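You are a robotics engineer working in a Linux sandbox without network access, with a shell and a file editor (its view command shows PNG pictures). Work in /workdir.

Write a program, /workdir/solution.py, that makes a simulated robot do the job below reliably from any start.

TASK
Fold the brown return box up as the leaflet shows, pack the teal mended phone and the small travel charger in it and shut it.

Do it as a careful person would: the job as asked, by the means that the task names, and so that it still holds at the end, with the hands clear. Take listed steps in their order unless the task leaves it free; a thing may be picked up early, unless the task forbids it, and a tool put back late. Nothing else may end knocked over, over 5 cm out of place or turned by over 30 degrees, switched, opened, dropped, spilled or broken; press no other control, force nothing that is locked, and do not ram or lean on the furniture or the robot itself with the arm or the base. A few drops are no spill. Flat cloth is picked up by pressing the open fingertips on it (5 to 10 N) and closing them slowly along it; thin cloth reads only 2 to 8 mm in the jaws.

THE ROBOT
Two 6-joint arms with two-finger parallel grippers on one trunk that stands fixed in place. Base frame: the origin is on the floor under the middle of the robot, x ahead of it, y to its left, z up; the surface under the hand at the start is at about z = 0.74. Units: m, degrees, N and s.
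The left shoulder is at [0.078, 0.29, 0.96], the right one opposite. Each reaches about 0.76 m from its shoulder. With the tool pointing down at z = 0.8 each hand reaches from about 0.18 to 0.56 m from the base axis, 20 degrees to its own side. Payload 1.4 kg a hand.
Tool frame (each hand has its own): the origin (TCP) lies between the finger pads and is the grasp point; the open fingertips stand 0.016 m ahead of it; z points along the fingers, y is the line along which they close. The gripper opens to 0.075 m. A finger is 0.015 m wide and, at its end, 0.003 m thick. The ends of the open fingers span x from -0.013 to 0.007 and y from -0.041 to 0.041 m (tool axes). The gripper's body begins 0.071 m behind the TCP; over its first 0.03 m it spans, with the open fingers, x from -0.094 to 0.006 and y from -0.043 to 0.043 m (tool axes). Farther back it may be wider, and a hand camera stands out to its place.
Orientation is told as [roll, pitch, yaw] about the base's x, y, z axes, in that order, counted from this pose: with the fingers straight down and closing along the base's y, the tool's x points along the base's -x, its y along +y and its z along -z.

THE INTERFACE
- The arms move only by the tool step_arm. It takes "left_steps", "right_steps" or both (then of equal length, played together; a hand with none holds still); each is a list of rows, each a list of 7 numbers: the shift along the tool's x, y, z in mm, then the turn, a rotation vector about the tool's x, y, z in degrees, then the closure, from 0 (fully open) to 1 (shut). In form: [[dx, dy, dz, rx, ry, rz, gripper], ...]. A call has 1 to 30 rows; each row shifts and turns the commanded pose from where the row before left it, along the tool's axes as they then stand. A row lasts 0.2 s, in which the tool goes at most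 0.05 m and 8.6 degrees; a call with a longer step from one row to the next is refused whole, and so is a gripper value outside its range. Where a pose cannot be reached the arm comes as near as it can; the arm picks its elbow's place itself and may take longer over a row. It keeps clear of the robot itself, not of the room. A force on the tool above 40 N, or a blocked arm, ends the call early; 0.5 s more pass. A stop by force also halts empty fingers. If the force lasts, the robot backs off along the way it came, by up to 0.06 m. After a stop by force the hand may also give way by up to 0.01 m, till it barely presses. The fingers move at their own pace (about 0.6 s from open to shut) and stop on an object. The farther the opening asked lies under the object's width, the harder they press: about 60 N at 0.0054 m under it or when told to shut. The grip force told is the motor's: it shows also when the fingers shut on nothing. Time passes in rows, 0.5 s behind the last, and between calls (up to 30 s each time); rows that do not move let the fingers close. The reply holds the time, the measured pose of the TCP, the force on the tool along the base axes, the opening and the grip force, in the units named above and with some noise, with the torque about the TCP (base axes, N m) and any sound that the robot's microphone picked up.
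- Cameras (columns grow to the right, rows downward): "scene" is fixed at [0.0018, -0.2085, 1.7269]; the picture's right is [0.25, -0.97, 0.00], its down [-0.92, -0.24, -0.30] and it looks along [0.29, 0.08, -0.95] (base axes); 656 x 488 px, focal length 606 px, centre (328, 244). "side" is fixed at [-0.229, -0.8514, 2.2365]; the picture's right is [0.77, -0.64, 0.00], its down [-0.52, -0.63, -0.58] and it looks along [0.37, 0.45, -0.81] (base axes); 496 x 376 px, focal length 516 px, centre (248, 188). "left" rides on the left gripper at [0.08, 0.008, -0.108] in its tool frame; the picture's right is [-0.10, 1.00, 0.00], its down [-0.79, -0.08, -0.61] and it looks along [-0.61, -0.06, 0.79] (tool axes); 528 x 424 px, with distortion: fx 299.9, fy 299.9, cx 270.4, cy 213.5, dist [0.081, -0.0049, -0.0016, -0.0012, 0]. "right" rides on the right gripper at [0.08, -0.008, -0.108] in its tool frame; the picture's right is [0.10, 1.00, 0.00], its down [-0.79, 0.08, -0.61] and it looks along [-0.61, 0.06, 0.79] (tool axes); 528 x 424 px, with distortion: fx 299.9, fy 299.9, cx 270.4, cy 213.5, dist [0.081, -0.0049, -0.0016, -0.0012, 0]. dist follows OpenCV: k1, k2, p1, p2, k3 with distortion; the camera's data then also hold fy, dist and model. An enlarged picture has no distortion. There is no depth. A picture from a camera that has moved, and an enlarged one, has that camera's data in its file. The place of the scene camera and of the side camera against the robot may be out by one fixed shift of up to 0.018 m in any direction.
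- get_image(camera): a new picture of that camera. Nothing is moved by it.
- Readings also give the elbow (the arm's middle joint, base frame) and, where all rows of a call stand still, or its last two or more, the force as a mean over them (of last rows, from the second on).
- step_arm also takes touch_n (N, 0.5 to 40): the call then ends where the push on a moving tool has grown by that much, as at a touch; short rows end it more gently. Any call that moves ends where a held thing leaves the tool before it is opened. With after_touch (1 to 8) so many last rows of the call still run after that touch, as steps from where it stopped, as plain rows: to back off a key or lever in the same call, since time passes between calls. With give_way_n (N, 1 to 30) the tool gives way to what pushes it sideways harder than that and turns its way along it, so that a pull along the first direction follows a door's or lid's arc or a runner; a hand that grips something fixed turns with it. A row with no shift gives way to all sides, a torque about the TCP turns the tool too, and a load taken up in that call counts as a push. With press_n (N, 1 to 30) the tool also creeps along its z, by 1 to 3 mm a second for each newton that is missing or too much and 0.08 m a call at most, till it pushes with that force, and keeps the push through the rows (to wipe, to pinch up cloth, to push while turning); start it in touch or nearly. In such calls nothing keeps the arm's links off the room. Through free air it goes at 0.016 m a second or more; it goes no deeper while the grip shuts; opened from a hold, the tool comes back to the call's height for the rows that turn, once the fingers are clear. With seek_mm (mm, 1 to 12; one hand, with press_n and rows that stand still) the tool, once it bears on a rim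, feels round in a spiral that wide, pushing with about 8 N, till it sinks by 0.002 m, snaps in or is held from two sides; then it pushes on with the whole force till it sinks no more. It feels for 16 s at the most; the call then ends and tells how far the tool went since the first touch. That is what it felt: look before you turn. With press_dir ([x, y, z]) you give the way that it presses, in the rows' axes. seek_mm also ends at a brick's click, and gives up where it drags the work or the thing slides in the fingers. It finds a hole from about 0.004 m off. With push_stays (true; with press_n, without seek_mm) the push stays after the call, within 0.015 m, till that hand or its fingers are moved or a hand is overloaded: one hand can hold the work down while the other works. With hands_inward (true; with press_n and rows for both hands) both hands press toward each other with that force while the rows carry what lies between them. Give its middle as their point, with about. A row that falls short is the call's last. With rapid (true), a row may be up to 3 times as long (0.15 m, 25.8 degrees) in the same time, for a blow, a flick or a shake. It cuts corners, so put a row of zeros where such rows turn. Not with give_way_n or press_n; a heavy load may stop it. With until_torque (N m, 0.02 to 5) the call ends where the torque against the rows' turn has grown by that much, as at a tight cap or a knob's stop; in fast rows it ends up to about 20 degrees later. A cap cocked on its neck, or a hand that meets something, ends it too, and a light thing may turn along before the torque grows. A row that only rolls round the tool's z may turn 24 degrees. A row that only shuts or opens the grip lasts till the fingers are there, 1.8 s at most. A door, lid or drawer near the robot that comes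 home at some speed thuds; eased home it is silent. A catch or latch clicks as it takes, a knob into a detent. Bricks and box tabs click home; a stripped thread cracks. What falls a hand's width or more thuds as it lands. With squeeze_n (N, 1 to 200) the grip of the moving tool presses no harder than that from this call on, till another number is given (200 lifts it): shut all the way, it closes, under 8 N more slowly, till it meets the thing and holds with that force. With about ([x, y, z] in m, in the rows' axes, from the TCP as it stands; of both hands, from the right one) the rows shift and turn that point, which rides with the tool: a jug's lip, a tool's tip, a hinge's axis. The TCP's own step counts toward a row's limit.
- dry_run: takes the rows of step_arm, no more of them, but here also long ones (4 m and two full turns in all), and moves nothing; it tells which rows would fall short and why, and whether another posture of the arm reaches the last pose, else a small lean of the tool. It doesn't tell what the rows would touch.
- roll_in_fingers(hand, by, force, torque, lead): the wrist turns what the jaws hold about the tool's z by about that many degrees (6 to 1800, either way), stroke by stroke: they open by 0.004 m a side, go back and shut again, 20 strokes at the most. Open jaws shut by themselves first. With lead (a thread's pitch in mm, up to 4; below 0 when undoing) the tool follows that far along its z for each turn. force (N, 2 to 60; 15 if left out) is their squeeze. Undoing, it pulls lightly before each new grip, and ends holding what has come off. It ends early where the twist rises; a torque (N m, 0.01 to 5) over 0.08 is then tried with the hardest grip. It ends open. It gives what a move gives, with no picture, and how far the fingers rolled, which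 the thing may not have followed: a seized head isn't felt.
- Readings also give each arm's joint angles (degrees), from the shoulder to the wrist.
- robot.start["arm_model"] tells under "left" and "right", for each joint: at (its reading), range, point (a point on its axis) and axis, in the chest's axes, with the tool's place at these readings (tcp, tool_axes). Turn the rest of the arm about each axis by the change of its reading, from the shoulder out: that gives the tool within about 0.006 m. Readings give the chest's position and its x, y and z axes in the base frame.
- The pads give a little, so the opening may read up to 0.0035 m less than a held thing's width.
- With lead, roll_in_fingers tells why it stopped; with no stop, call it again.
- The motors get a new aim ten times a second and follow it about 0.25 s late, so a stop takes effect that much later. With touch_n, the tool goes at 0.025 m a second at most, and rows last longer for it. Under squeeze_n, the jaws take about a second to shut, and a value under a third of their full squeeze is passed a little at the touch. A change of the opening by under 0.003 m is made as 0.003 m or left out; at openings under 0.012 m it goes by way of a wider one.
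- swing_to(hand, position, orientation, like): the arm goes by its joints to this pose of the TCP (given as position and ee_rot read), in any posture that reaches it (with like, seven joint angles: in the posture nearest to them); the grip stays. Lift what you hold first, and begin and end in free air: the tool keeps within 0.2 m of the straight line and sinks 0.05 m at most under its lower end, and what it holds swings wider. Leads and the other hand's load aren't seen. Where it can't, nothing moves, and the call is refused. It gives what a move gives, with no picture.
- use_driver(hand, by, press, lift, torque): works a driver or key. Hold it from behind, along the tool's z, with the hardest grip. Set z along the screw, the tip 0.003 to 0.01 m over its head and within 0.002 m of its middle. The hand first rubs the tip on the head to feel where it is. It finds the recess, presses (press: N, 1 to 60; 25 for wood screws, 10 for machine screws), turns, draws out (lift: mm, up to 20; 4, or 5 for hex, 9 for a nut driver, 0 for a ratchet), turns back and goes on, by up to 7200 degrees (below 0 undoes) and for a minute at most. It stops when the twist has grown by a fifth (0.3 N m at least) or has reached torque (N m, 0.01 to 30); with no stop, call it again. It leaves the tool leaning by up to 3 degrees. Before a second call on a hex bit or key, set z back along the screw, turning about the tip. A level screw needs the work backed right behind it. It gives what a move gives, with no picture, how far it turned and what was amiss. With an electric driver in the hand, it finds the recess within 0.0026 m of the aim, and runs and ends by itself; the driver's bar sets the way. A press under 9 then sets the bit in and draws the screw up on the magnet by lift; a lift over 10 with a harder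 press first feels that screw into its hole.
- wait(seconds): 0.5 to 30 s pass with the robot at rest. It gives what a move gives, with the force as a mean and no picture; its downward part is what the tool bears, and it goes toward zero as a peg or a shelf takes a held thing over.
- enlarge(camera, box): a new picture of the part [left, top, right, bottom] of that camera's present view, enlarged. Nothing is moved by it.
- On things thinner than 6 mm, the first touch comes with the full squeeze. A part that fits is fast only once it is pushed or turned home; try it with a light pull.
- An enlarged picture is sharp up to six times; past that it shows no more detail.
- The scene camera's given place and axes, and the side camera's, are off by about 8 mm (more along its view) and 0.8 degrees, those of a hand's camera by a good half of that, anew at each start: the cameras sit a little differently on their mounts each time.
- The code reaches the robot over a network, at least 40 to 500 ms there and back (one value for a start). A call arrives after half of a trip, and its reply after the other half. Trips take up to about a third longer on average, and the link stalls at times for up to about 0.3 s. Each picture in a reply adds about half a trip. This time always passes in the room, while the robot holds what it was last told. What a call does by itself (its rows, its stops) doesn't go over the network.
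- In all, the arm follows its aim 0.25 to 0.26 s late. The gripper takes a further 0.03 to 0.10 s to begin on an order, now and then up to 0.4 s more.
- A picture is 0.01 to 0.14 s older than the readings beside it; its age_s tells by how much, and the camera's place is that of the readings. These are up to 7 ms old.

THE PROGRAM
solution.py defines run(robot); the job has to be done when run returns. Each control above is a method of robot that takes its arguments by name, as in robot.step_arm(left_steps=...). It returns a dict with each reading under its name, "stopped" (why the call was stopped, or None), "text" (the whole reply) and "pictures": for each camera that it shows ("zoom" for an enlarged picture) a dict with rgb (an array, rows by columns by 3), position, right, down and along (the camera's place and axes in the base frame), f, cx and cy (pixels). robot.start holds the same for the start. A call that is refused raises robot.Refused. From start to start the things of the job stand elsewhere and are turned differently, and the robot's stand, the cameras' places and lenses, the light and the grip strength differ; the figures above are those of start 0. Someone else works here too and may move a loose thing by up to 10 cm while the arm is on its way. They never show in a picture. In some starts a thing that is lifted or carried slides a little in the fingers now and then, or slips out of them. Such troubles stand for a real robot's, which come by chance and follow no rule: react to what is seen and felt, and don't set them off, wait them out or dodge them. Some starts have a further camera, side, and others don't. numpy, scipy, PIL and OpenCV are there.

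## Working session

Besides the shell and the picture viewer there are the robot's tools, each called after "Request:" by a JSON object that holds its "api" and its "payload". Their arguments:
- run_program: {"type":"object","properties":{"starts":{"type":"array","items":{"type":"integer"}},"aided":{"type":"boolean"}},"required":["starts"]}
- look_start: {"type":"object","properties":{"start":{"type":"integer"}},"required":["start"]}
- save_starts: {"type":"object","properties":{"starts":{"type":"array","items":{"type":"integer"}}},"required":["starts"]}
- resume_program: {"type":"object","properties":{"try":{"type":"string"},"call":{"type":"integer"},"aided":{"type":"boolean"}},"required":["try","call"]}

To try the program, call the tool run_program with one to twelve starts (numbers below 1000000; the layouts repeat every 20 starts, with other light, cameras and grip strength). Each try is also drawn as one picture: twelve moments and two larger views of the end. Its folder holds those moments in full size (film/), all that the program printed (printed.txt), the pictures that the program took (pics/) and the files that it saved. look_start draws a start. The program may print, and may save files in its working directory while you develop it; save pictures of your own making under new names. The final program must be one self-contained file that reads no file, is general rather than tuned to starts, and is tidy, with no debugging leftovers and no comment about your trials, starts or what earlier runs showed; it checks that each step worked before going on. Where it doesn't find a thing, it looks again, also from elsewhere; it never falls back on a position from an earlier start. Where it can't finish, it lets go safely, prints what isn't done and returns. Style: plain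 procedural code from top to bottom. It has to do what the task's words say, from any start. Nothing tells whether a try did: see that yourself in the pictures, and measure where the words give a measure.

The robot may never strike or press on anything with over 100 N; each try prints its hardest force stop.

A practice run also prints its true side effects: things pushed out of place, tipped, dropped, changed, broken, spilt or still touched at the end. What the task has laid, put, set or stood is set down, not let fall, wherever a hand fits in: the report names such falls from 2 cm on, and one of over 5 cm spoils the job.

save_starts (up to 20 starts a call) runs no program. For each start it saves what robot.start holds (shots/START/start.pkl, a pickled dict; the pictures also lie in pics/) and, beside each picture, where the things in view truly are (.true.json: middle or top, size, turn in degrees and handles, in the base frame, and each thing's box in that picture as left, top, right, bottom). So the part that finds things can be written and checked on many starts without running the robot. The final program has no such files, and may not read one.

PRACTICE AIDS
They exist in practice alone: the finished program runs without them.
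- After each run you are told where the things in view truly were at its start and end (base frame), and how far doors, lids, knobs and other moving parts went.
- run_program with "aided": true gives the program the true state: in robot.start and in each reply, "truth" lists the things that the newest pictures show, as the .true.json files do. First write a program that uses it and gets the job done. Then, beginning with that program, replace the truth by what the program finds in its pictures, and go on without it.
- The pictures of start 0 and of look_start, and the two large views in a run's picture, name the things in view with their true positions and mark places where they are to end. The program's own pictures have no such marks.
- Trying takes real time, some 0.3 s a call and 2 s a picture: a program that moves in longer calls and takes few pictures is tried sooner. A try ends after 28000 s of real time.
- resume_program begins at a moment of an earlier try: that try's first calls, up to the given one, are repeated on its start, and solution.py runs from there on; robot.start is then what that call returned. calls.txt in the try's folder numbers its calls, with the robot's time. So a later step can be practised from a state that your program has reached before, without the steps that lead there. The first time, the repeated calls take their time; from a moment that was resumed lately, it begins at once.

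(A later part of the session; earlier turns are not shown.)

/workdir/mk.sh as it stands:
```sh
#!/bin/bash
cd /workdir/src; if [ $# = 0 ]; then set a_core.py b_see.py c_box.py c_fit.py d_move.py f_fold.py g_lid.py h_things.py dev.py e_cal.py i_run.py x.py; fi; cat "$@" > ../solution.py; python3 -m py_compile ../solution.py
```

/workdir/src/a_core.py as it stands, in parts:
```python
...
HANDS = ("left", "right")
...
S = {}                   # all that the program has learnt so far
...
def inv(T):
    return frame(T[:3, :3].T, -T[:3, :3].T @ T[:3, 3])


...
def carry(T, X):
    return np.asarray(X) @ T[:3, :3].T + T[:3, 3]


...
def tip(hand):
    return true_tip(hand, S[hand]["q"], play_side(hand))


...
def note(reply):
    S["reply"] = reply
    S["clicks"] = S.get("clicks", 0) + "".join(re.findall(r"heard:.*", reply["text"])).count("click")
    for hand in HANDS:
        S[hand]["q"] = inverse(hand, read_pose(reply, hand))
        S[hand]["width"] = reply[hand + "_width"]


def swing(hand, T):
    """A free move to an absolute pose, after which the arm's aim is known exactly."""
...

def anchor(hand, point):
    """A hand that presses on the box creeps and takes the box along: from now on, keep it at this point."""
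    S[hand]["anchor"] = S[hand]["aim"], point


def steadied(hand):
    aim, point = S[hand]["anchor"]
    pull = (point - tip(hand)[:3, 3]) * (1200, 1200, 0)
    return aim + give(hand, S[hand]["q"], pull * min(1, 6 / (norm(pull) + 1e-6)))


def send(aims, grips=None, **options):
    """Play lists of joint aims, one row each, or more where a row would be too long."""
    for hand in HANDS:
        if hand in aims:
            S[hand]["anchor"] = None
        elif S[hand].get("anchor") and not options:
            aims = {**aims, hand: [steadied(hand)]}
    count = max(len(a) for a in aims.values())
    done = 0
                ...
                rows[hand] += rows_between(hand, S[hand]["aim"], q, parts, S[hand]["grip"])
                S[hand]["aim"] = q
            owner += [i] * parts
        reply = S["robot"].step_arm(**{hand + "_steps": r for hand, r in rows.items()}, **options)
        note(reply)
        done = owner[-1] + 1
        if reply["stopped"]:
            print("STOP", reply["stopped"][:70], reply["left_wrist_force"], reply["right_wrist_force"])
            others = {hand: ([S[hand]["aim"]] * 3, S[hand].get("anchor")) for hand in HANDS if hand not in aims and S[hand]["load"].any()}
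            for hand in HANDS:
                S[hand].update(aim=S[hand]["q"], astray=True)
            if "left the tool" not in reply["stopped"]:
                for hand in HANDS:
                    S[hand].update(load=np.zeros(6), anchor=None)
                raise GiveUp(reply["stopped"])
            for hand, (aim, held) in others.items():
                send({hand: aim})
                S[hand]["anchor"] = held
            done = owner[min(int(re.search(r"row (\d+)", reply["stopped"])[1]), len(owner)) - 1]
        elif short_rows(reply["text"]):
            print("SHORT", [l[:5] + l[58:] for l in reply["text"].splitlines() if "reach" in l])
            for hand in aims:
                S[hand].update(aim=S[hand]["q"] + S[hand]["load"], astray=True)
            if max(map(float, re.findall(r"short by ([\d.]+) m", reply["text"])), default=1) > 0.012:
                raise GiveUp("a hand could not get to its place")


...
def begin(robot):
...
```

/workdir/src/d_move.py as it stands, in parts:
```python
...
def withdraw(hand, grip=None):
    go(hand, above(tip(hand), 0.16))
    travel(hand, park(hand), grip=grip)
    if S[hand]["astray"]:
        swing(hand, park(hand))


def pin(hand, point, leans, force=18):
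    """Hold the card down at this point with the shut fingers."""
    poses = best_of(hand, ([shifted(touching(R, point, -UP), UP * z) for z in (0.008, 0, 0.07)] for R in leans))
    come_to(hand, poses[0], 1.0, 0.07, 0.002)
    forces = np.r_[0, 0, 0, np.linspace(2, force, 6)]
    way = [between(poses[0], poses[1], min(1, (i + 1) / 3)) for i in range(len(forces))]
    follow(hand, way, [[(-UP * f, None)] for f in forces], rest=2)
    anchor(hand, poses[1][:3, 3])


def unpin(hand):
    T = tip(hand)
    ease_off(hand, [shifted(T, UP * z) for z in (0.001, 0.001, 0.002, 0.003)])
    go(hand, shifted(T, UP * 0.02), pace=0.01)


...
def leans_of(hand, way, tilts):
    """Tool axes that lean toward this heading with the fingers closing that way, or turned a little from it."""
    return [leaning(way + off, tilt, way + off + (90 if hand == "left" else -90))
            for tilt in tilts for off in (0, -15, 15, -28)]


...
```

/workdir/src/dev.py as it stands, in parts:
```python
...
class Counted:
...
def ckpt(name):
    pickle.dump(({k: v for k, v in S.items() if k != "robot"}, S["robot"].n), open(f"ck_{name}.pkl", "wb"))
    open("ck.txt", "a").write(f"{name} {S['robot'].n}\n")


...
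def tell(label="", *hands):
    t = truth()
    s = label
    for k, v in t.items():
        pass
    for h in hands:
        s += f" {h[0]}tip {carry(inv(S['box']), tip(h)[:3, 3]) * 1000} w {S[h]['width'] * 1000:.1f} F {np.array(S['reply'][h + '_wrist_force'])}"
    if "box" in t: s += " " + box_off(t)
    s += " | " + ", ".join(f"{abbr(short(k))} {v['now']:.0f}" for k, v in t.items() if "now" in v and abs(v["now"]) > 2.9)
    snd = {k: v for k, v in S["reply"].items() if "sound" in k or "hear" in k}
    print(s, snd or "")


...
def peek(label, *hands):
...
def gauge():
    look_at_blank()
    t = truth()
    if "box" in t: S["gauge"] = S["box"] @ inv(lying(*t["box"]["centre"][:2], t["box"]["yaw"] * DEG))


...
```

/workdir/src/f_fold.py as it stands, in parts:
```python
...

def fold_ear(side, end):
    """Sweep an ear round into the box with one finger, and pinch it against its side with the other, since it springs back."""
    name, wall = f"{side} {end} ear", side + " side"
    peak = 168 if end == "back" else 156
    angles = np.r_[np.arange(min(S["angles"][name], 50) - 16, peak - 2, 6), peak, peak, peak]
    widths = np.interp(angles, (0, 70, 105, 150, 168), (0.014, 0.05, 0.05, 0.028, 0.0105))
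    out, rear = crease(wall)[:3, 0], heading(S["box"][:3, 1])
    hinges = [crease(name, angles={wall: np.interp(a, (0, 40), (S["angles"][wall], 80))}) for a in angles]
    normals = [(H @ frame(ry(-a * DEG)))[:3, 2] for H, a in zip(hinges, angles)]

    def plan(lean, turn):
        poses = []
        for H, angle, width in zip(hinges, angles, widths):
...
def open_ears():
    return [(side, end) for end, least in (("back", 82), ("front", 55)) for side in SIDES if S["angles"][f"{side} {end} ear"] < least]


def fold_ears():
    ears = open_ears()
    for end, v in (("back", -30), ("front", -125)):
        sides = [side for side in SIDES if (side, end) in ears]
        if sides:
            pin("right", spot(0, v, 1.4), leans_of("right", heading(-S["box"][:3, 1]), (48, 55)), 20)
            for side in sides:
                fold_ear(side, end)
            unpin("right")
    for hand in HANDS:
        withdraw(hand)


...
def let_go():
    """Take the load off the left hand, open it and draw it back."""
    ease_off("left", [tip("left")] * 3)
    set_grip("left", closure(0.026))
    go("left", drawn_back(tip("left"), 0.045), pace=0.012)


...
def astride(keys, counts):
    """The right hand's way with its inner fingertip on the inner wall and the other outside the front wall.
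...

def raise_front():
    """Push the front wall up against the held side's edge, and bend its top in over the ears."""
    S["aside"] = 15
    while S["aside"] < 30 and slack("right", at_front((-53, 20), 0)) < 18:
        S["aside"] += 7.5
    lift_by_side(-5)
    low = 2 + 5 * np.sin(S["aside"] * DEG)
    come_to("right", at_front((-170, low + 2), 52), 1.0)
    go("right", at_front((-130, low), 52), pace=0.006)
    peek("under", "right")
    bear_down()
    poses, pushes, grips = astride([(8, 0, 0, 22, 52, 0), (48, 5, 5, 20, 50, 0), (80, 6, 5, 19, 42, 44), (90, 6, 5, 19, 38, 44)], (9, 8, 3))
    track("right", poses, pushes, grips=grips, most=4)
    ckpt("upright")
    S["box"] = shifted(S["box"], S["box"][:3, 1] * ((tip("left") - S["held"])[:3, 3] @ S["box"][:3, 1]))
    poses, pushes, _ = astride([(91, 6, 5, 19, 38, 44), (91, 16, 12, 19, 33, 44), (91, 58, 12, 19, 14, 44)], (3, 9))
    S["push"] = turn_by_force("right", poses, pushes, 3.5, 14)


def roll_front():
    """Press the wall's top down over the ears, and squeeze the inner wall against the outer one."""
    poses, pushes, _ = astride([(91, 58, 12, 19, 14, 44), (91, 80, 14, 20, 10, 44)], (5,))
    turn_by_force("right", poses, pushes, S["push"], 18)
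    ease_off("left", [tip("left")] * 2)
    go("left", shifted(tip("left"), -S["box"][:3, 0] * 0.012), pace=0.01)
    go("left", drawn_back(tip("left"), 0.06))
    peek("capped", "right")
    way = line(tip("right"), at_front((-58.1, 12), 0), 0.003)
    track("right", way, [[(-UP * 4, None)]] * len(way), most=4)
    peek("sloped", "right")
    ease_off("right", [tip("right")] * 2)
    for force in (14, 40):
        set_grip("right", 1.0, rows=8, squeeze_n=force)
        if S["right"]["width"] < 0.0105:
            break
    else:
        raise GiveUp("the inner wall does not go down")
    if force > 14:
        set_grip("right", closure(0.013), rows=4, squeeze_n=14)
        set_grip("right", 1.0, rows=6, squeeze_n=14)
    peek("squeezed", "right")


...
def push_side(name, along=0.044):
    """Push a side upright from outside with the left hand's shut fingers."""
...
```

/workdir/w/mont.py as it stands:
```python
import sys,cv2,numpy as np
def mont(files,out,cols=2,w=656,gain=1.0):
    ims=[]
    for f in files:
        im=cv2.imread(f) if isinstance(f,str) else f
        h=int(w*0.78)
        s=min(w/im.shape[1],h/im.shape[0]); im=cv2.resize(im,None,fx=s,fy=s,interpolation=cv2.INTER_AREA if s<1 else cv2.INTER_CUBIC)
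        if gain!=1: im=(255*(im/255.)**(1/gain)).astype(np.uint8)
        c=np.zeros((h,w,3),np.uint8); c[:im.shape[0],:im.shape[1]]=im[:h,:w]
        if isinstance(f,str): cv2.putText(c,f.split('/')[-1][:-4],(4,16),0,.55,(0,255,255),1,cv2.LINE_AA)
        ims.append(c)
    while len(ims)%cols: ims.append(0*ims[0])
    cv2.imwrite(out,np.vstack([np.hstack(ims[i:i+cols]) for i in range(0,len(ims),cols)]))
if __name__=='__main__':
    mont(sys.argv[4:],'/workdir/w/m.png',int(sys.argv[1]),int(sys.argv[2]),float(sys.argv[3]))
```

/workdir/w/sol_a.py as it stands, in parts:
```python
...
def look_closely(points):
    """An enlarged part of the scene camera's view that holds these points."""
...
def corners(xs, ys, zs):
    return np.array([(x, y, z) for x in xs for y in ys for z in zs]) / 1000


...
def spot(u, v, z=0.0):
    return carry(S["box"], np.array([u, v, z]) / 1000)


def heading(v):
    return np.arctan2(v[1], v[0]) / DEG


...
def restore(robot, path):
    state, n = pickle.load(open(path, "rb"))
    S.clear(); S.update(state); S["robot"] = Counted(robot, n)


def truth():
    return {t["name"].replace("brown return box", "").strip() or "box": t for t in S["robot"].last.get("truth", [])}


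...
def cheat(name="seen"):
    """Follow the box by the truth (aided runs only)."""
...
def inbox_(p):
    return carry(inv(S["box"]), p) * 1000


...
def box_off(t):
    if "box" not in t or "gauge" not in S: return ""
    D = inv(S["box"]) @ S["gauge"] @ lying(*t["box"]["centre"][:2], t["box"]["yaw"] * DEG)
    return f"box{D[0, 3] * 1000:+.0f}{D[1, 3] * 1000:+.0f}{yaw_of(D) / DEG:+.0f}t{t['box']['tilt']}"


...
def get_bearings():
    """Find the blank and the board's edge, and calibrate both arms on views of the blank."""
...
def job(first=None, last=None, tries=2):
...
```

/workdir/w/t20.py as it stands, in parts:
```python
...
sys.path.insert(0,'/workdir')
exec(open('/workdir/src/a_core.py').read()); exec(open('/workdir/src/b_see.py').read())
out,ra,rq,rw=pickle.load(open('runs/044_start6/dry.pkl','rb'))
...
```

Request:
{"api": "resume_program", "payload": {"try": "090_start0", "call": 167, "aided": true}}

```text
start 0: the program ran to its end; ended at 682 s after 250 calls; force stops 0; side effects: return box right side is still touched; picture: runs/091_start0/film.png
truly, at the start (base frame, m): brown return box middle [0.461, 0.104, 0.747], turned 41.0 degrees; teal mended phone middle [0.468, -0.189, 0.754], turned 89.0 degrees; brown return box inside top [0.46, 0.105, 0.749], turned 41.0 degrees; small travel charger middle [0.251, -0.179, 0.757], turned -36.0 degrees; brown return box left lid wing middle [0.287, 0.165, 0.747], turned to 0.0 degrees (shut 90.0, open 0.0); brown return box left back ear middle [0.332, 0.099, 0.747], turned to 0.0 degrees (shut 90.0, open 0.0); brown return box lid middle [0.358, 0.223, 0.747], turned to -0.0 degrees (shut 90.0, open 0.0); brown return box back wall middle [0.408, 0.165, 0.747], turned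 to -0.0 degrees (shut 90.0, open 0.0); brown return box lid flap middle [0.311, 0.277, 0.747], turned to -0.0 degrees (shut 90.0, open 0.0); brown return box left side middle [0.384, 0.037, 0.747], turned to -0.0 degrees (shut 90.0, open 0.0); brown return box right lid wing middle [0.425, 0.284, 0.747], turned to 0.0 degrees (shut 90.0, open 0.0); brown return box right back ear middle [0.484, 0.23, 0.747], turned to 0.0 degrees (shut 90.0, open 0.0); brown return box left front ear middle [0.438, -0.025, 0.747], turned to -0.0 degrees (shut 90.0, open 0.0); brown return box right side middle [0.537, 0.17, 0.747], turned to 0.0 degrees (shut 90.0, open 0.0); brown return box front wall middle [0.514, 0.042, 0.747], turned to -0.0 degrees (shut 90.0, open 0.0); brown return box wall top middle [0.529, 0.025, 0.747], turned to 0.0 degrees (shut 90.0, open 0.0)
truly, at the end (base frame, m): brown return box middle [0.377, 0.134, 0.747], turned -2.0 degrees; teal mended phone middle [0.468, -0.188, 0.754], turned 89.0 degrees; brown return box inside top [0.377, 0.135, 0.749], turned -2.0 degrees; small travel charger middle [0.251, -0.178, 0.757], turned -36.0 degrees; brown return box right back ear middle [0.438, 0.188, 0.767], turned to 93.4 degrees (shut 90.0, open 0.0); brown return box right side middle [0.459, 0.131, 0.767], turned to 88.8 degrees (shut 90.0, open 0.0); brown return box right front ear middle [0.433, 0.071, 0.767], turned to 84.0 degrees (shut 90.0, open 0.0); brown return box back wall middle [0.379, 0.215, 0.747], turned to -0.2 degrees (shut 90.0, open 0.0); brown return box right lid wing middle [0.473, 0.29, 0.747], turned to 1.3 degrees (shut 90.0, open 0.0); brown return box front wall middle [0.374, 0.052, 0.748], turned to 0.9 degrees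 (shut 90.0, open 0.0); brown return box left back ear middle [0.312, 0.192, 0.773], turned to 94.5 degrees (shut 90.0, open 0.0); brown return box lid middle [0.382, 0.291, 0.747], turned to -0.4 degrees (shut 90.0, open 0.0); brown return box wall top middle [0.373, 0.029, 0.748], turned to -0.2 degrees (shut 90.0, open 0.0); brown return box left side middle [0.289, 0.136, 0.766], turned to 72.0 degrees (shut 90.0, open 0.0); brown return box left front ear middle [0.31, 0.077, 0.773], turned to 88.9 degrees (shut 90.0, open 0.0); brown return box inner wall middle [0.373, 0.007, 0.748], turned to 0.2 degrees (shut 90.0, open 0.0)
truly, parts that move: brown return box left lid wing turns from 90 (shut) to 0 (open) degrees: 0 at the start, 0 to 0 on the way, 0 at the end; brown return box left back ear turns from 90 (shut) to 0 (open) degrees: 0 at the start, -1 to 170.5 on the way, 94.5 at the end; brown return box lid turns from 90 (shut) to 0 (open) degrees: -0 at the start, -0.4 to 0.1 on the way, -0.4 at the end; brown return box back wall turns from 90 (shut) to 0 (open) degrees: -0 at the start, -2.7 to 0.9 on the way, -0.2 at the end; brown return box lid flap turns from 90 (shut) to 0 (open) degrees: -0 at the start, -0 to -0 on the way, 0 at the end; brown return box left side turns from 90 (shut) to 0 (open) degrees: -0 at the start, -0 to 92.6 on the way, 72 at the end; brown return box right lid wing turns from 90 (shut) to 0 (open) degrees: 0 at the start, 0 to 1.4 on the way, 1.3 at the end; brown return box right back ear turns from 90 (shut) to 0 (open) degrees: 0 at the start, -1.2 to 167.1 on the way, 93.4 at the end
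127.2  86.4  10. ] w 14.0 F [-0.4  0.2 -0.4] rtip [  4.1 -35.   -3.2] w 0.0 F [  1.9 -10.1  23.4] box+11-10+2t0 | Lside 68, Rside 72, LbkE 95 
right back ear peak ltip [86.  33.1 18.1] w 10.5 F [0.7 2.1 1. ] box+12-12+4t0 | RbkE 13, Rside 89, Lside 68, RfrE -4, LbkE 95 
    fall short: row 7 (row 7: the arm would meet the robot's body; short by 0.012 m and 0.0 degrees; another posture of the arm reaches the last pose)
left front ear start ltip [-129.3  -87.1    6.6] w 14.0 F [-1.   1.4 -0.6] rtip [  -2.6 -127.2   -3.4] w 0.0 F [-2.3 -2.7 21.2] box+12-12+4t0 | Lside 68, LbkE 95, Rside 72, RbkE 13 
left front ear peak ltip [-75.7 -34.8  21.7] w 22.2 F [ 0.4 -3.2  0.6] box+19-9+2t0 | Lside 92, LbkE 95, Rside 72 
right front ear start ltip [125.9 -87.   13. ] w 14.4 F [-2.2  1.1 -0.4] rtip [  -0.2 -124.2   -4.2] w 0.0 F [-2.2 -0.3 22. ] box+20-9+2t0 | RfrE -11, Rside 58, Lside 72, RbkE 13, LbkE 95 
right front ear peak ltip [ 84.2 -33.7  21.4] w 22.2 F [ 0.9 -1.8  2. ] box+19-9+3t0 | Rside 109, RfrE 4, RbkE 12, Lside 72, LbkE 95 
297 ears: m98/91 at 392,127,3 err -1,0,-0 LbkE 94(95) RbkE 13(12)
    fall short: row 3, 4, 5, 6, 7 (row 3: joint 4 at its end (1 is at the shoulder); short by 0.019 m and 4.0 degrees; another posture of the arm reaches the last pose)
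    fall short: row 3, 4, 5, 6, 7 (row 3: joint 4 at its end (1 is at the shoulder); short by 0.012 m and 2.0 degrees; another posture of the arm reaches the last pose)
right back ear start ltip [116.5  95.1  10.8] w 14.0 F [-1.2 -1.  -0.6] rtip [  1.7 -33.2  -3.5] w 0.0 F [-0.9 -4.5 20.2] box+2-1+0t0 | RbkE 12, Rside 71, Lside 72, LbkE 95 
right back ear peak ltip [84.4 31.1 19.1] w 10.1 F [1.  1.6 1.4] box+4-4+1t0 | RbkE 167, Rside 83, Lside 72, LbkE 95 
left front ear start ltip [-124.   -87.5    7.7] w 13.7 F [-0.4  0.4 -0.4] rtip [  -2.5 -127.    -3.6] w 0.0 F [-3.1 -3.2 24.5] box+5-4+1t0 | Lside 72, LbkE 94, Rside 72, RbkE 93 
left front ear peak ltip [-75.2 -35.7  21.8] w 20.7 F [ 1.3 -2.8 -0.9] box+5-3+1t0 | LfrE 157, Lside 72, LbkE 94, Rside 72, RbkE 93 
right front ear start ltip [125.4 -89.    9.2] w 14.4 F [-0.6  1.  -1.5] rtip [  -1.7 -126.5   -3.8] w 0.0 F [-2.7 -0.9 22.4] box+6-3+1t0 | Rside 72, LfrE 89, RbkE 93, Lside 66, LbkE 94 
right front ear peak ltip [ 80.5 -35.3  22.8] w 20.7 F [ 1.3 -1.9  0.3] box+6-3+1t0 | RfrE 154, Rside 89, RbkE 93, LfrE 89, Lside 66, LbkE 94 
384 ears: m98/91 at 398,125,5 err -1,0,1 LfrE 86 RfrE 81 RbkE 94(93)
402 move the box: m98/86 at 377,136,-2 err -1,1,1
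```

```bash
cd /workdir && head -8 runs/091_start0/printed.txt | cut -c1-230; sed -n 168,182p runs/091_start0/calls.txt | tr '\n' ';'; python3 w/mont.py 4 400 0.7 $(ls runs/091_start0/p_2*.png | head -8)
```

```text
left back ear start ltip [-127.2   86.5    9.7] w 14.4 F [ 0.7  0.7 -1.2] rtip [  0.5 -33.7  -3.2] w 0.0 F [ 0.1 -7.7 22.8] box+5-5+1t0 | Lside 72, Rside 72 
left back ear peak ltip [-79.3  28.5  18.1] w 10.5 F [1.1 0.2 1. ] box+8-7+1t0 | LbkE 170, Lside 75, Rside 72 
    fall short: row 5, 6, 7 (row 5: joint 4 at its end (1 is at the shoulder); short by 0.009 m and 2.0 degrees; another posture of the arm reaches the last pose)
right back ear start ltip [127.2  86.4  10. ] w 14.0 F [-0.4  0.2 -0.4] rtip [  4.1 -35.   -3.2] w 0.0 F [  1.9 -10.1  23.4] box+11-10+2t0 | Lside 68, Rside 72, LbkE 95 
right back ear peak ltip [86.  33.1 18.1] w 10.5 F [0.7 2.1 1. ] box+12-12+4t0 | RbkE 13, Rside 89, Lside 68, RfrE -4, LbkE 95 
    fall short: row 7 (row 7: the arm would meet the robot's body; short by 0.012 m and 0.0 degrees; another posture of the arm reaches the last pose)
left front ear start ltip [-129.3  -87.1    6.6] w 14.0 F [-1.   1.4 -0.6] rtip [  -2.6 -127.2   -3.4] w 0.0 F [-2.3 -2.7 21.2] box+12-12+4t0 | Lside 68, LbkE 95, Rside 72, RbkE 13 
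left front ear peak ltip [-75.7 -34.8  21.7] w 22.2 F [ 0.4 -3.2  0.6] box+19-9+2t0 | Lside 92, LbkE 95, Rside 72 
168 304.4 s dry_run;169 305.4 s step_arm;170 309.8 s step_arm;171 311.9 s step_arm;172 312.9 s step_arm;173 315.9 s step_arm;174 316.3 s dry_run;175 317.5 s step_arm;176 321.6 s step_arm;177 323.8 s step_arm;178 324.8 s step_arm;179 325.9 s step_arm;180 326.1 s get_image;181 327.7 s step_arm;182 329.2 s step_arm;
```

View /workdir/w/m.png

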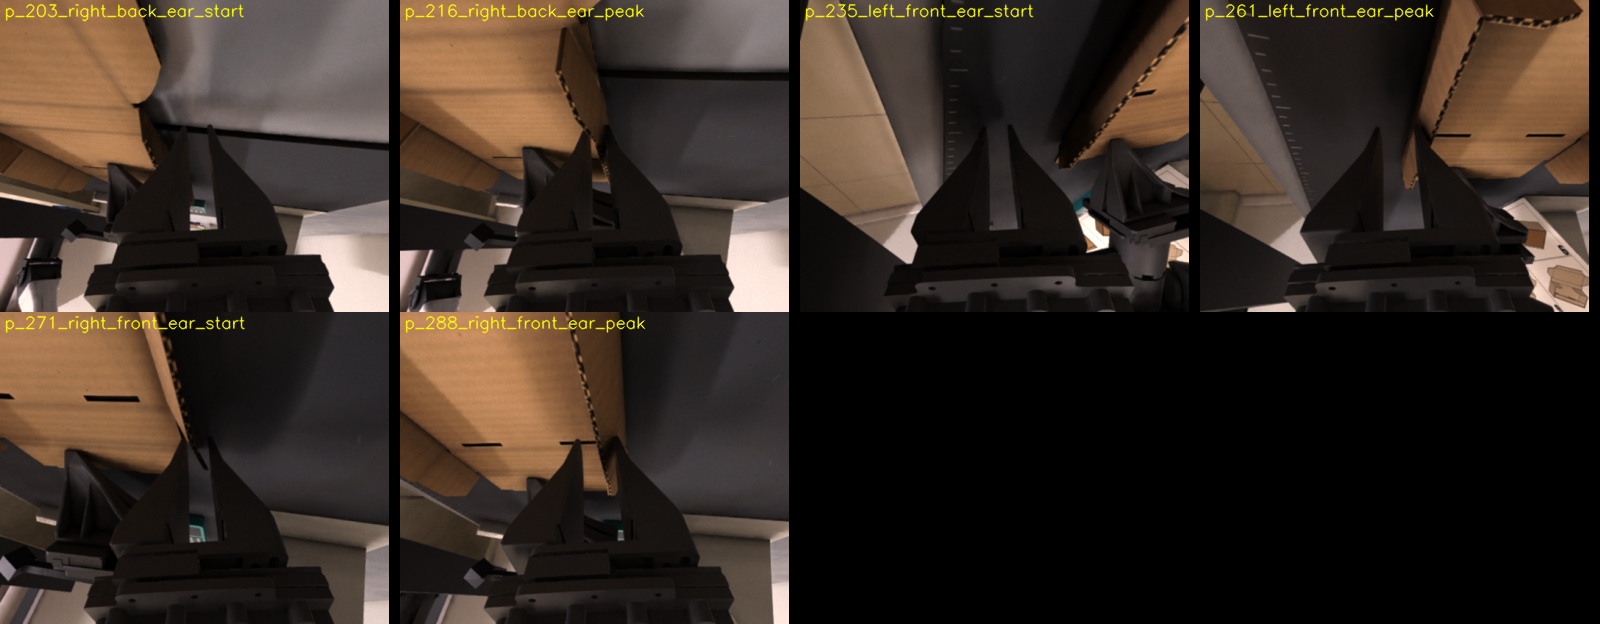

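```bash
cd /workdir && cat > src/x.py <<'E'


def run(robot):
    restore(robot, "/workdir/runs/090_start0/ck_167.pkl")
    def show(label):
        look_closely(spot(0, 30) + corners((-190, 190), (-190, 190), (0, 40)))
        print(label, inbox_(tip("right")[:3, 3]), np.array(S["reply"]["right_wrist_force"]), box_off(truth()))
    for v, f, tilts in ((-30, 20, (48,)), (-30, 9, (48,)), (-30, 20, (25,)), (-85, 20, (48,))):
        cheat(None)
        pin("right", spot(0, v, 1.4), leans_of("right", heading(-S["box"][:3, 1]), tilts), f)
        show(f"v{v} f{f} t{tilts[0]}")
        for i in range(3):
            note(S["robot"].wait(seconds=15))
            show("   ")
        unpin("right")
        show("  off")
E
./mk.sh
```

```text
(no output)
```

Request:
{"api": "resume_program", "payload": {"try": "090_start0", "call": 167, "aided": true}}

```text
start 0: the program ran to its end; ended at 558 s after 70 calls; force stops 0; side effects: none; picture: runs/092_start0/film.png
truly, at the start (base frame, m): brown return box middle [0.461, 0.104, 0.747], turned 41.0 degrees; teal mended phone middle [0.468, -0.189, 0.754], turned 89.0 degrees; brown return box inside top [0.46, 0.105, 0.749], turned 41.0 degrees; small travel charger middle [0.251, -0.179, 0.757], turned -36.0 degrees; brown return box left lid wing middle [0.287, 0.165, 0.747], turned to 0.0 degrees (shut 90.0, open 0.0); brown return box left back ear middle [0.332, 0.099, 0.747], turned to 0.0 degrees (shut 90.0, open 0.0); brown return box lid middle [0.358, 0.223, 0.747], turned to -0.0 degrees (shut 90.0, open 0.0); brown return box back wall middle [0.408, 0.165, 0.747], turned to -0.0 degrees (shut 90.0, open 0.0); brown return box lid flap middle [0.311, 0.277, 0.747], turned to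 -0.0 degrees (shut 90.0, open 0.0); brown return box left side middle [0.384, 0.037, 0.747], turned to -0.0 degrees (shut 90.0, open 0.0); brown return box right lid wing middle [0.425, 0.284, 0.747], turned to 0.0 degrees (shut 90.0, open 0.0); brown return box right back ear middle [0.484, 0.23, 0.747], turned to 0.0 degrees (shut 90.0, open 0.0); brown return box left front ear middle [0.438, -0.025, 0.747], turned to -0.0 degrees (shut 90.0, open 0.0); brown return box right side middle [0.537, 0.17, 0.747], turned to 0.0 degrees (shut 90.0, open 0.0); brown return box front wall middle [0.514, 0.042, 0.747], turned to -0.0 degrees (shut 90.0, open 0.0); brown return box wall top middle [0.529, 0.025, 0.747], turned to 0.0 degrees (shut 90.0, open 0.0)
truly, at the end (base frame, m): brown return box middle [0.397, 0.115, 0.748], turned 4.0 degrees; teal mended phone middle [0.468, -0.188, 0.754], turned 89.0 degrees; brown return box inside top [0.397, 0.117, 0.749], turned 4.0 degrees; small travel charger middle [0.251, -0.178, 0.757], turned -36.0 degrees; brown return box wall top middle [0.405, 0.011, 0.748], turned to 0.3 degrees (shut 90.0, open 0.0); brown return box front wall middle [0.404, 0.034, 0.748], turned to -0.0 degrees (shut 90.0, open 0.0); brown return box inner wall middle [0.407, -0.011, 0.748], turned to -0.0 degrees (shut 90.0, open 0.0); brown return box left front ear middle [0.316, 0.026, 0.766], turned to -0.9 degrees (shut 90.0, open 0.0); brown return box right front ear middle [0.491, 0.04, 0.766], turned to -1.1 degrees (shut 90.0, open 0.0); brown return box left side middle [0.31, 0.108, 0.766], turned to 71.5 degrees (shut 90.0, open 0.0); brown return box right side middle [0.485, 0.122, 0.766], turned to 71.8 degrees (shut 90.0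, open 0.0); black work board middle [0.467, -0.147, 0.743], turned -93.0 degrees; brown return box back wall middle [0.391, 0.196, 0.747], turned to -0.0 degrees (shut 90.0, open 0.0); brown return box left back ear middle [0.304, 0.189, 0.766], turned to -0.9 degrees (shut 90.0, open 0.0); brown return box right back ear middle [0.479, 0.202, 0.766], turned to -1.1 degrees (shut 90.0, open 0.0); brown return box lid middle [0.385, 0.272, 0.747], turned to -0.7 degrees (shut 90.0, open 0.0)
truly, parts that move: brown return box left lid wing turns from 90 (shut) to 0 (open) degrees: 0 at the start, 0 to 0 on the way, 0 at the end; brown return box left back ear turns from 90 (shut) to 0 (open) degrees: 0 at the start, -1 to 0 on the way, -0.9 at the end; brown return box lid turns from 90 (shut) to 0 (open) degrees: -0 at the start, -0.7 to -0 on the way, -0.7 at the end; brown return box back wall turns from 90 (shut) to 0 (open) degrees: -0 at the start, -0.5 to -0 on the way, -0 at the end; brown return box lid flap turns from 90 (shut) to 0 (open) degrees: -0 at the start, -0 to -0 on the way, -0 at the end; brown return box left side turns from 90 (shut) to 0 (open) degrees: -0 at the start, -0 to 71.8 on the way, 71.5 at the end; brown return box right lid wing turns from 90 (shut) to 0 (open) degrees: 0 at the start, 0 to 1.4 on the way, 1.3 at the end; brown return box right back ear turns from 90 (shut) to 0 (open) degrees: 0 at the start, -1.2 to 0 on the way, -1.1 at the end
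v-30 f20 t48 [ -2.6 -33.6  -4.3] [-1.9 -3.1 22.9] box+1-1+1t0
    [  1.1 -36.3  -4.4] [-0.7 -6.4 24.4] box+4-4+2t0
    [  3.9 -37.8  -4.5] [-0.8 -5.6 24.7] box+6-6+3t0
    [  6.5 -39.2  -4.1] [-0.3 -4.6 22.1] box+9-8+3t0
  off [  7.1 -39.4  16.2] [ 2.5  1.  -1.1] box+9-9+3t0
v-30 f9 t48 [  0.3 -32.   -1. ] [-1.9 -1.9 11.5] box+0+0+0t0
    [  2.8 -32.7  -1.2] [-0.6 -3.  11.8] box+0+1+1t0
    [  5.5 -33.9  -1.2] [-0.8 -3.1 12.5] box+0+1+1t0
    [  6.5 -33.9  -0.9] [-0.2 -2.3 11.5] box+0+1+1t0
  off [  6.8 -34.5  18.2] [ 1.9  1.  -0.9] box+0+1+1t0
v-30 f20 t25 [ -2.7 -33.6  -4.6] [ 0.7 -0.6 21.3] box+0+0+0t0
    [  2.1 -38.5  -3.7] [ 1.2 -3.4 24.5] box+3-3+0t0
    [  5.4 -43.3  -4. ] [ 1.5 -5.1 25.1] box+5-6+1t0
    [  8.1 -47.7  -4.2] [ 1.4 -3.9 24.4] box+6-7+1t0
  off [  7.8 -48.3  12.7] [ 0.6 -0.6 -0.6] box+6-8+1t0
v-85 f20 t48 [ -0.6 -89.7  -3.9] [-1.6 -1.5 23.2] box-0+0+0t0
    [ -0.5 -89.2  -4. ] [-0.4 -2.2 22.4] box+0+1+0t0
    [ -0.5 -88.9  -4. ] [-0.8 -1.9 22.8] box+0+1+0t0
    [ -0.3 -88.8  -4. ] [-0.7 -2.2 22.5] box+0+1+0t0
  off [  0.1 -89.   15.3] [ 1.7  0.1 -1.7] box+0+1+0t0
```

```bash
cd /workdir && python3 - <<'E'
p='src/a_core.py'; s=open(p).read()
s=s.replace('''    for hand in HANDS:
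        if hand in aims:
            S[hand]["anchor"] = None
        elif S[hand].get("anchor") and not options:
            aims = {**aims, hand: [steadied(hand)]}
''','')
s=s[:s.index("def anchor(")]+s[s.index("def send(aims"):]
s=s.replace('''{hand: ([S[hand]["aim"]] * 3, S[hand].get("anchor")) for hand''','''{hand: [S[hand]["aim"]] * 3 for hand''')
s=s.replace('''            for hand, (aim, held) in others.items():
                send({hand: aim})
                S[hand]["anchor"] = held
''','''            if others:
                send(others)
''')
s=s.replace('''S[hand].update(load=np.zeros(6), anchor=None)''','''S[hand]["load"] = np.zeros(6)''')
open(p,'w').write(s)
p='src/d_move.py'; s=open(p).read()
s=s.replace('''    anchor(hand, poses[1][:3, 3])
''','')
open(p,'w').write(s)
p='src/f_fold.py'; s=open(p).read()
s=s.replace('''else 156''','''else 152''').replace('(("back", -30), ("front", -125))','(("back", -82), ("front", -125))').replace('("front", 55))','("front", 76))')
s=s.replace('''                fold_ear(side, end)
            unpin("right")
    for hand in HANDS:
        withdraw(hand)
''','''                fold_ear(side, end)
            withdraw("left")
            unpin("right")
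    withdraw("right")
''')
open(p,'w').write(s)
E
grep -c anchor src/*.py; cut -c1-200 runs/049_start6/printed.txt | sed -n '8,48p'
```

```text
src/a_core.py:0
src/b_see.py:0
src/c_box.py:0
src/c_fit.py:0
src/d_move.py:0
src/dev.py:0
src/e_cal.py:0
src/f_fold.py:0
src/g_lid.py:0
src/h_things.py:0
src/i_run.py:0
src/x.py:0
w44 [-30.6 -68.7  53.3] [-0.6  6.   4.1] F [-1.  -3.9  2.5] Rside 90, inner 9, top 11, Lfront ear 93, front 91, Rfront ear 90, Lside 66
w44 [-31.7 -71.9  49.1] [-1.7 -2.3 -0.6] F [-1.4 -6.   5.8] Rside 90, inner 10, top 14, Lfront ear 95, front 91, Rfront ear 98, Lside 66
w44 [-31.3 -65.2  46.2] [-1.3 -0.3 -2.2] F [-1.7 -3.8  6. ] Rside 90, top 35, inner 11, Lfront ear 103, front 92, Rfront ear 107, Lside 66
w44 [-30.8 -61.1  42.9] [-0.8  0.1 -2.8] F [-0.8 -3.   6.5] Rside 90, top 55, Lfront ear 116, inner 11, front 92, Rfront ear 107, Lside 69
== ckpt level call 296 t=438.0
w44 [-31.  -60.8  42.7] [-1.   0.4 -3. ] F [-0.9 -3.5  7. ] top 58, Lfront ear 116, inner 10, front 91, Rside 90, Lside 70, Rfront ear 99
w44 [-29.4 -58.7  41.5] [ 0.6  2.5 -4.1] F [ 0.3 -0.4  5. ] top 63, Lfront ear 91, inner 8, Lside 92, front 91, Rfront ear 96, Rside 84
 box [0.351, 0.147, 0.747] 0.0 tilt 0 | Lback ear 50, top 63, Lfront ear 91, inner 8, Lside 92, front 91, Rfront ear 96, Lwing 1, Rside 84, Rback ear 79 
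== ckpt pushed call 306 t=451.4
w44 [-29.8 -57.4  37.9] [ 0.2 -0.  -1.9] F [-0.6 -3.7  7.3] top 68, Lfront ear 91, inner 15, front 90, Lside 92, Rfront ear 97, Rside 85
w44 [-29.3 -58.1  32.7] [ 0.7 -2.4  0. ] F [ 0.5 -4.3 11.2] Lfront ear 91, top 70, front 90, inner 35, Lside 92, Rfront ear 96, Rside 85
w44 [-33.2 -55.5  19.8] [ -3.2   0.1 -12.8] F [ 0.8 -0.8  4.7] Lfront ear 89, top 96, front 87, inner 35, Lside 90, Rfront ear 90, Rside 90
== ckpt capped call 314 t=457.6
w44 [-33.8 -55.3  14.9] [ -3.8   1.  -14.2] F [-0.  -0.8  4.9] Lfront ear 90, top 97, front 88, inner 40, Lside 90, Rfront ear 90, Rside 90
w44 [-35.5 -56.8  15.9] [ -5.5  -0.5 -13.3] F [-1.2  0.1  3.4] Lfront ear 89, top 97, front 88, inner 38, Lside 90, Rfront ear 89, Rside 90
w44 [-35.3 -57.4  16. ] [ -5.3  -1.1 -13.1] F [-0.2  0.8  4.2] Lfront ear 89, top 97, front 88, inner 38, Lside 90, Rfront ear 89, Rside 90
w44 [-35.3 -58.   15.8] [ -5.3  -1.7 -13.3] F [0.2 1.9 3.9] Lfront ear 89, top 97, front 88, inner 38, Lside 90, Rfront ear 89, Rside 90
w44 [-35.1 -59.5  15.8] [ -5.1  -3.2 -13.3] F [0.2 1.8 2.9] Lfront ear 89, top 97, front 88, inner 38, Lside 90, Rfront ear 89, Rside 90
w44 [-36.8 -64.2  17. ] [-6.8 -6.4 -8.6] F [-1.4  0.3  3.3] Lfront ear 89, top 97, front 87, inner 37, Lside 90, Rfront ear 89, Rside 90
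w44 [-36.6 -64.4  17.2] [-6.6 -6.6 -8.4] F [-2.9 -0.4  3. ] Lfront ear 89, top 97, front 88, inner 37, Lside 90, Rfront ear 89, Rside 90
w44 [-36.  -63.7  17.4] [-6.  -5.8 -8.2] F [-1.6  0.1  4.6] Lfront ear 89, top 97, front 88, inner 37, Lside 90, Rfront ear 89, Rside 90
w44 [-35.3 -63.1  17.5] [-5.3 -5.3 -8.1] F [-2.6 -1.2  4.4] Lfront ear 89, top 97, front 88, inner 37, Lside 90, Rfront ear 89, Rside 90
w44 [-34.8 -62.9  17.3] [-4.8 -5.1 -8.3] F [-2.5 -0.9  4.1] Lfront ear 89, top 97, front 88, inner 37, Lside 90, Rfront ear 89, Rside 90
w44 [-28.5 -60.5  12.5] [ 1.5 -0.2 -9.8] F [-2.4 -0.   3.1] Lfront ear 89, top 97, inner 38, front 88, Lside 90, Rfront ear 89, Rside 90
w44 [-28.5 -62.9  12.9] [ 1.5 -2.7 -9.4] F [-0.9  0.   4. ] Lfront ear 89, top 97, inner 38, front 88, Lside 90, Rfront ear 89, Rside 90
w44 [-29.1 -63.9  13.6] [ 0.9 -3.7 -8.8] F [-1.1  0.1  2.7] Lfront ear 89, top 97, inner 38, front 88, Lside 90, Rfront ear 89, Rside 90
w44 [-29.  -64.7  13.6] [ 1.  -4.4 -8.8] F [0.  0.5 3.7] Lfront ear 89, top 97, inner 39, front 88, Lside 90, Rfront ear 89, Rside 90
w44 [-29.3 -65.1  13.3] [ 0.7 -4.8 -9. ] F [ 0.6 -1.2  3.7] Lfront ear 89, top 97, inner 39, front 88, Lside 90, Rfront ear 89, Rside 90
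== ckpt sloped call 344 t=474.6
w24 [-35.  -68.4   5.6] [ -5.  -17.3 -16.6] F [-0.  -3.9  4.2] Lfront ear 89, inner 60, front 89, top 96, Lside 90, Rfront ear 89, Rside 90
STOP stopped in row 3 (right hand): the held thing left the tool; the commanded pose is now the measured one
w17 [-35.  -65.2   5.8] [ -5.   -7.1 -10.2] F [ 0.5 -0.7  0.2] Lfront ear 90, inner 91, front 90, top 76, Lside 88, Rfront ear 90, Rside 88
STOP stopped in row 3 (right hand): the held thing left the tool; the commanded pose is now the measured one
w13 [-34.2 -64.4   6. ] [ -4.2  -6.3 -10. ] F [-0.6 -0.8  0.4] Lfront ear 90, inner 102, front 90, top 71, Lside 88, Rfront ear 90, Rside 88
w9 [-34.2 -64.4   6.1] [-4.2 -6.3 -9.9] F [-0.2 -1.9  0. ] Lfront ear 90, inner 110, front 90, top 70, Lside 88, Rfront ear 90, Rside 88
== ckpt squeezed call 354 t=483.3
 box [0.345, 0.138, 0.748] 2.0 tilt 0 | Lfront ear 90, inner 110, front 90, top 70, Lside 88, Lback ear 50, Rfront ear 90, Lwing 1, Rside 88, Rback ear 79 
front box [0.342, 0.108, 0.748] 7.0 tilt 0 | Lwing 1, lid -1, Lback ear 50, Rback ear 79, Lside 74 
== ckpt front call 363 t=498.4
```

```bash
cd /workdir && python3 - <<'E'
p='src/f_fold.py'; s=open(p).read()
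s=s.replace('''(91, 58, 12, 19, 14, 44)], (3, 9))''','''(91, 58, 12, 19, 14, 44), (90, 72, 13, 19, 11, 44)], (3, 9, 3))''')
s=s.replace('''astride([(91, 58, 12, 19, 14, 44), (91, 80, 14, 20, 10, 44)], (5,))''','''astride([(90, 72, 13, 19, 11, 44), (90, 84, 14, 20, 10, 44)], (3,))''')
open(p,'w').write(s)
E
cat > src/x.py <<'E'


def run(robot):
    begin(Counted(robot))
    get_bearings()
    gauge()
    ckpt("cal")
    S["peeks"] = ["raised", "pushed", "capped", "sloped", "squeezed"]
    job()
E
python3 - <<'E'
p='/workdir/src/f_fold.py'; s=open(p).read()
s=s.replace('''    raise_front()
    let_go()
    push_side("left side")
''','''    raise_front()
    peek("raised", "right")
    let_go()
    push_side("left side")
    peek("pushed", "right")
''')
open(p,'w').write(s)
p='/workdir/src/dev.py'; s=open(p).read()
s=s.replace('''for k, v in t.items() if "now" in v and abs(v["now"]) > 2.9)
    snd''','''for k, v in sorted(t.items()) if "now" in v and abs(v["now"]) > 2.9 and not any(w in k for w in S.get("mute", ["back ear"])))
    snd''')
s=s.replace('''s += f" {h[0]}tip {carry(inv(S['box']), tip(h)[:3, 3]) * 1000} w {S[h]['width'] * 1000:.1f} F {np.array(S['reply'][h + '_wrist_force'])}"''','''s += f" {h[0]}{np.int32(np.round(inbox_(tip(h)[:3, 3])))} w{S[h]['width'] * 1000:.0f} Fz{S['reply'][h + '_wrist_force'][2]:.0f}"''')
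open(p,'w').write(s)
E
./mk.sh
```

```text
(no output)
```

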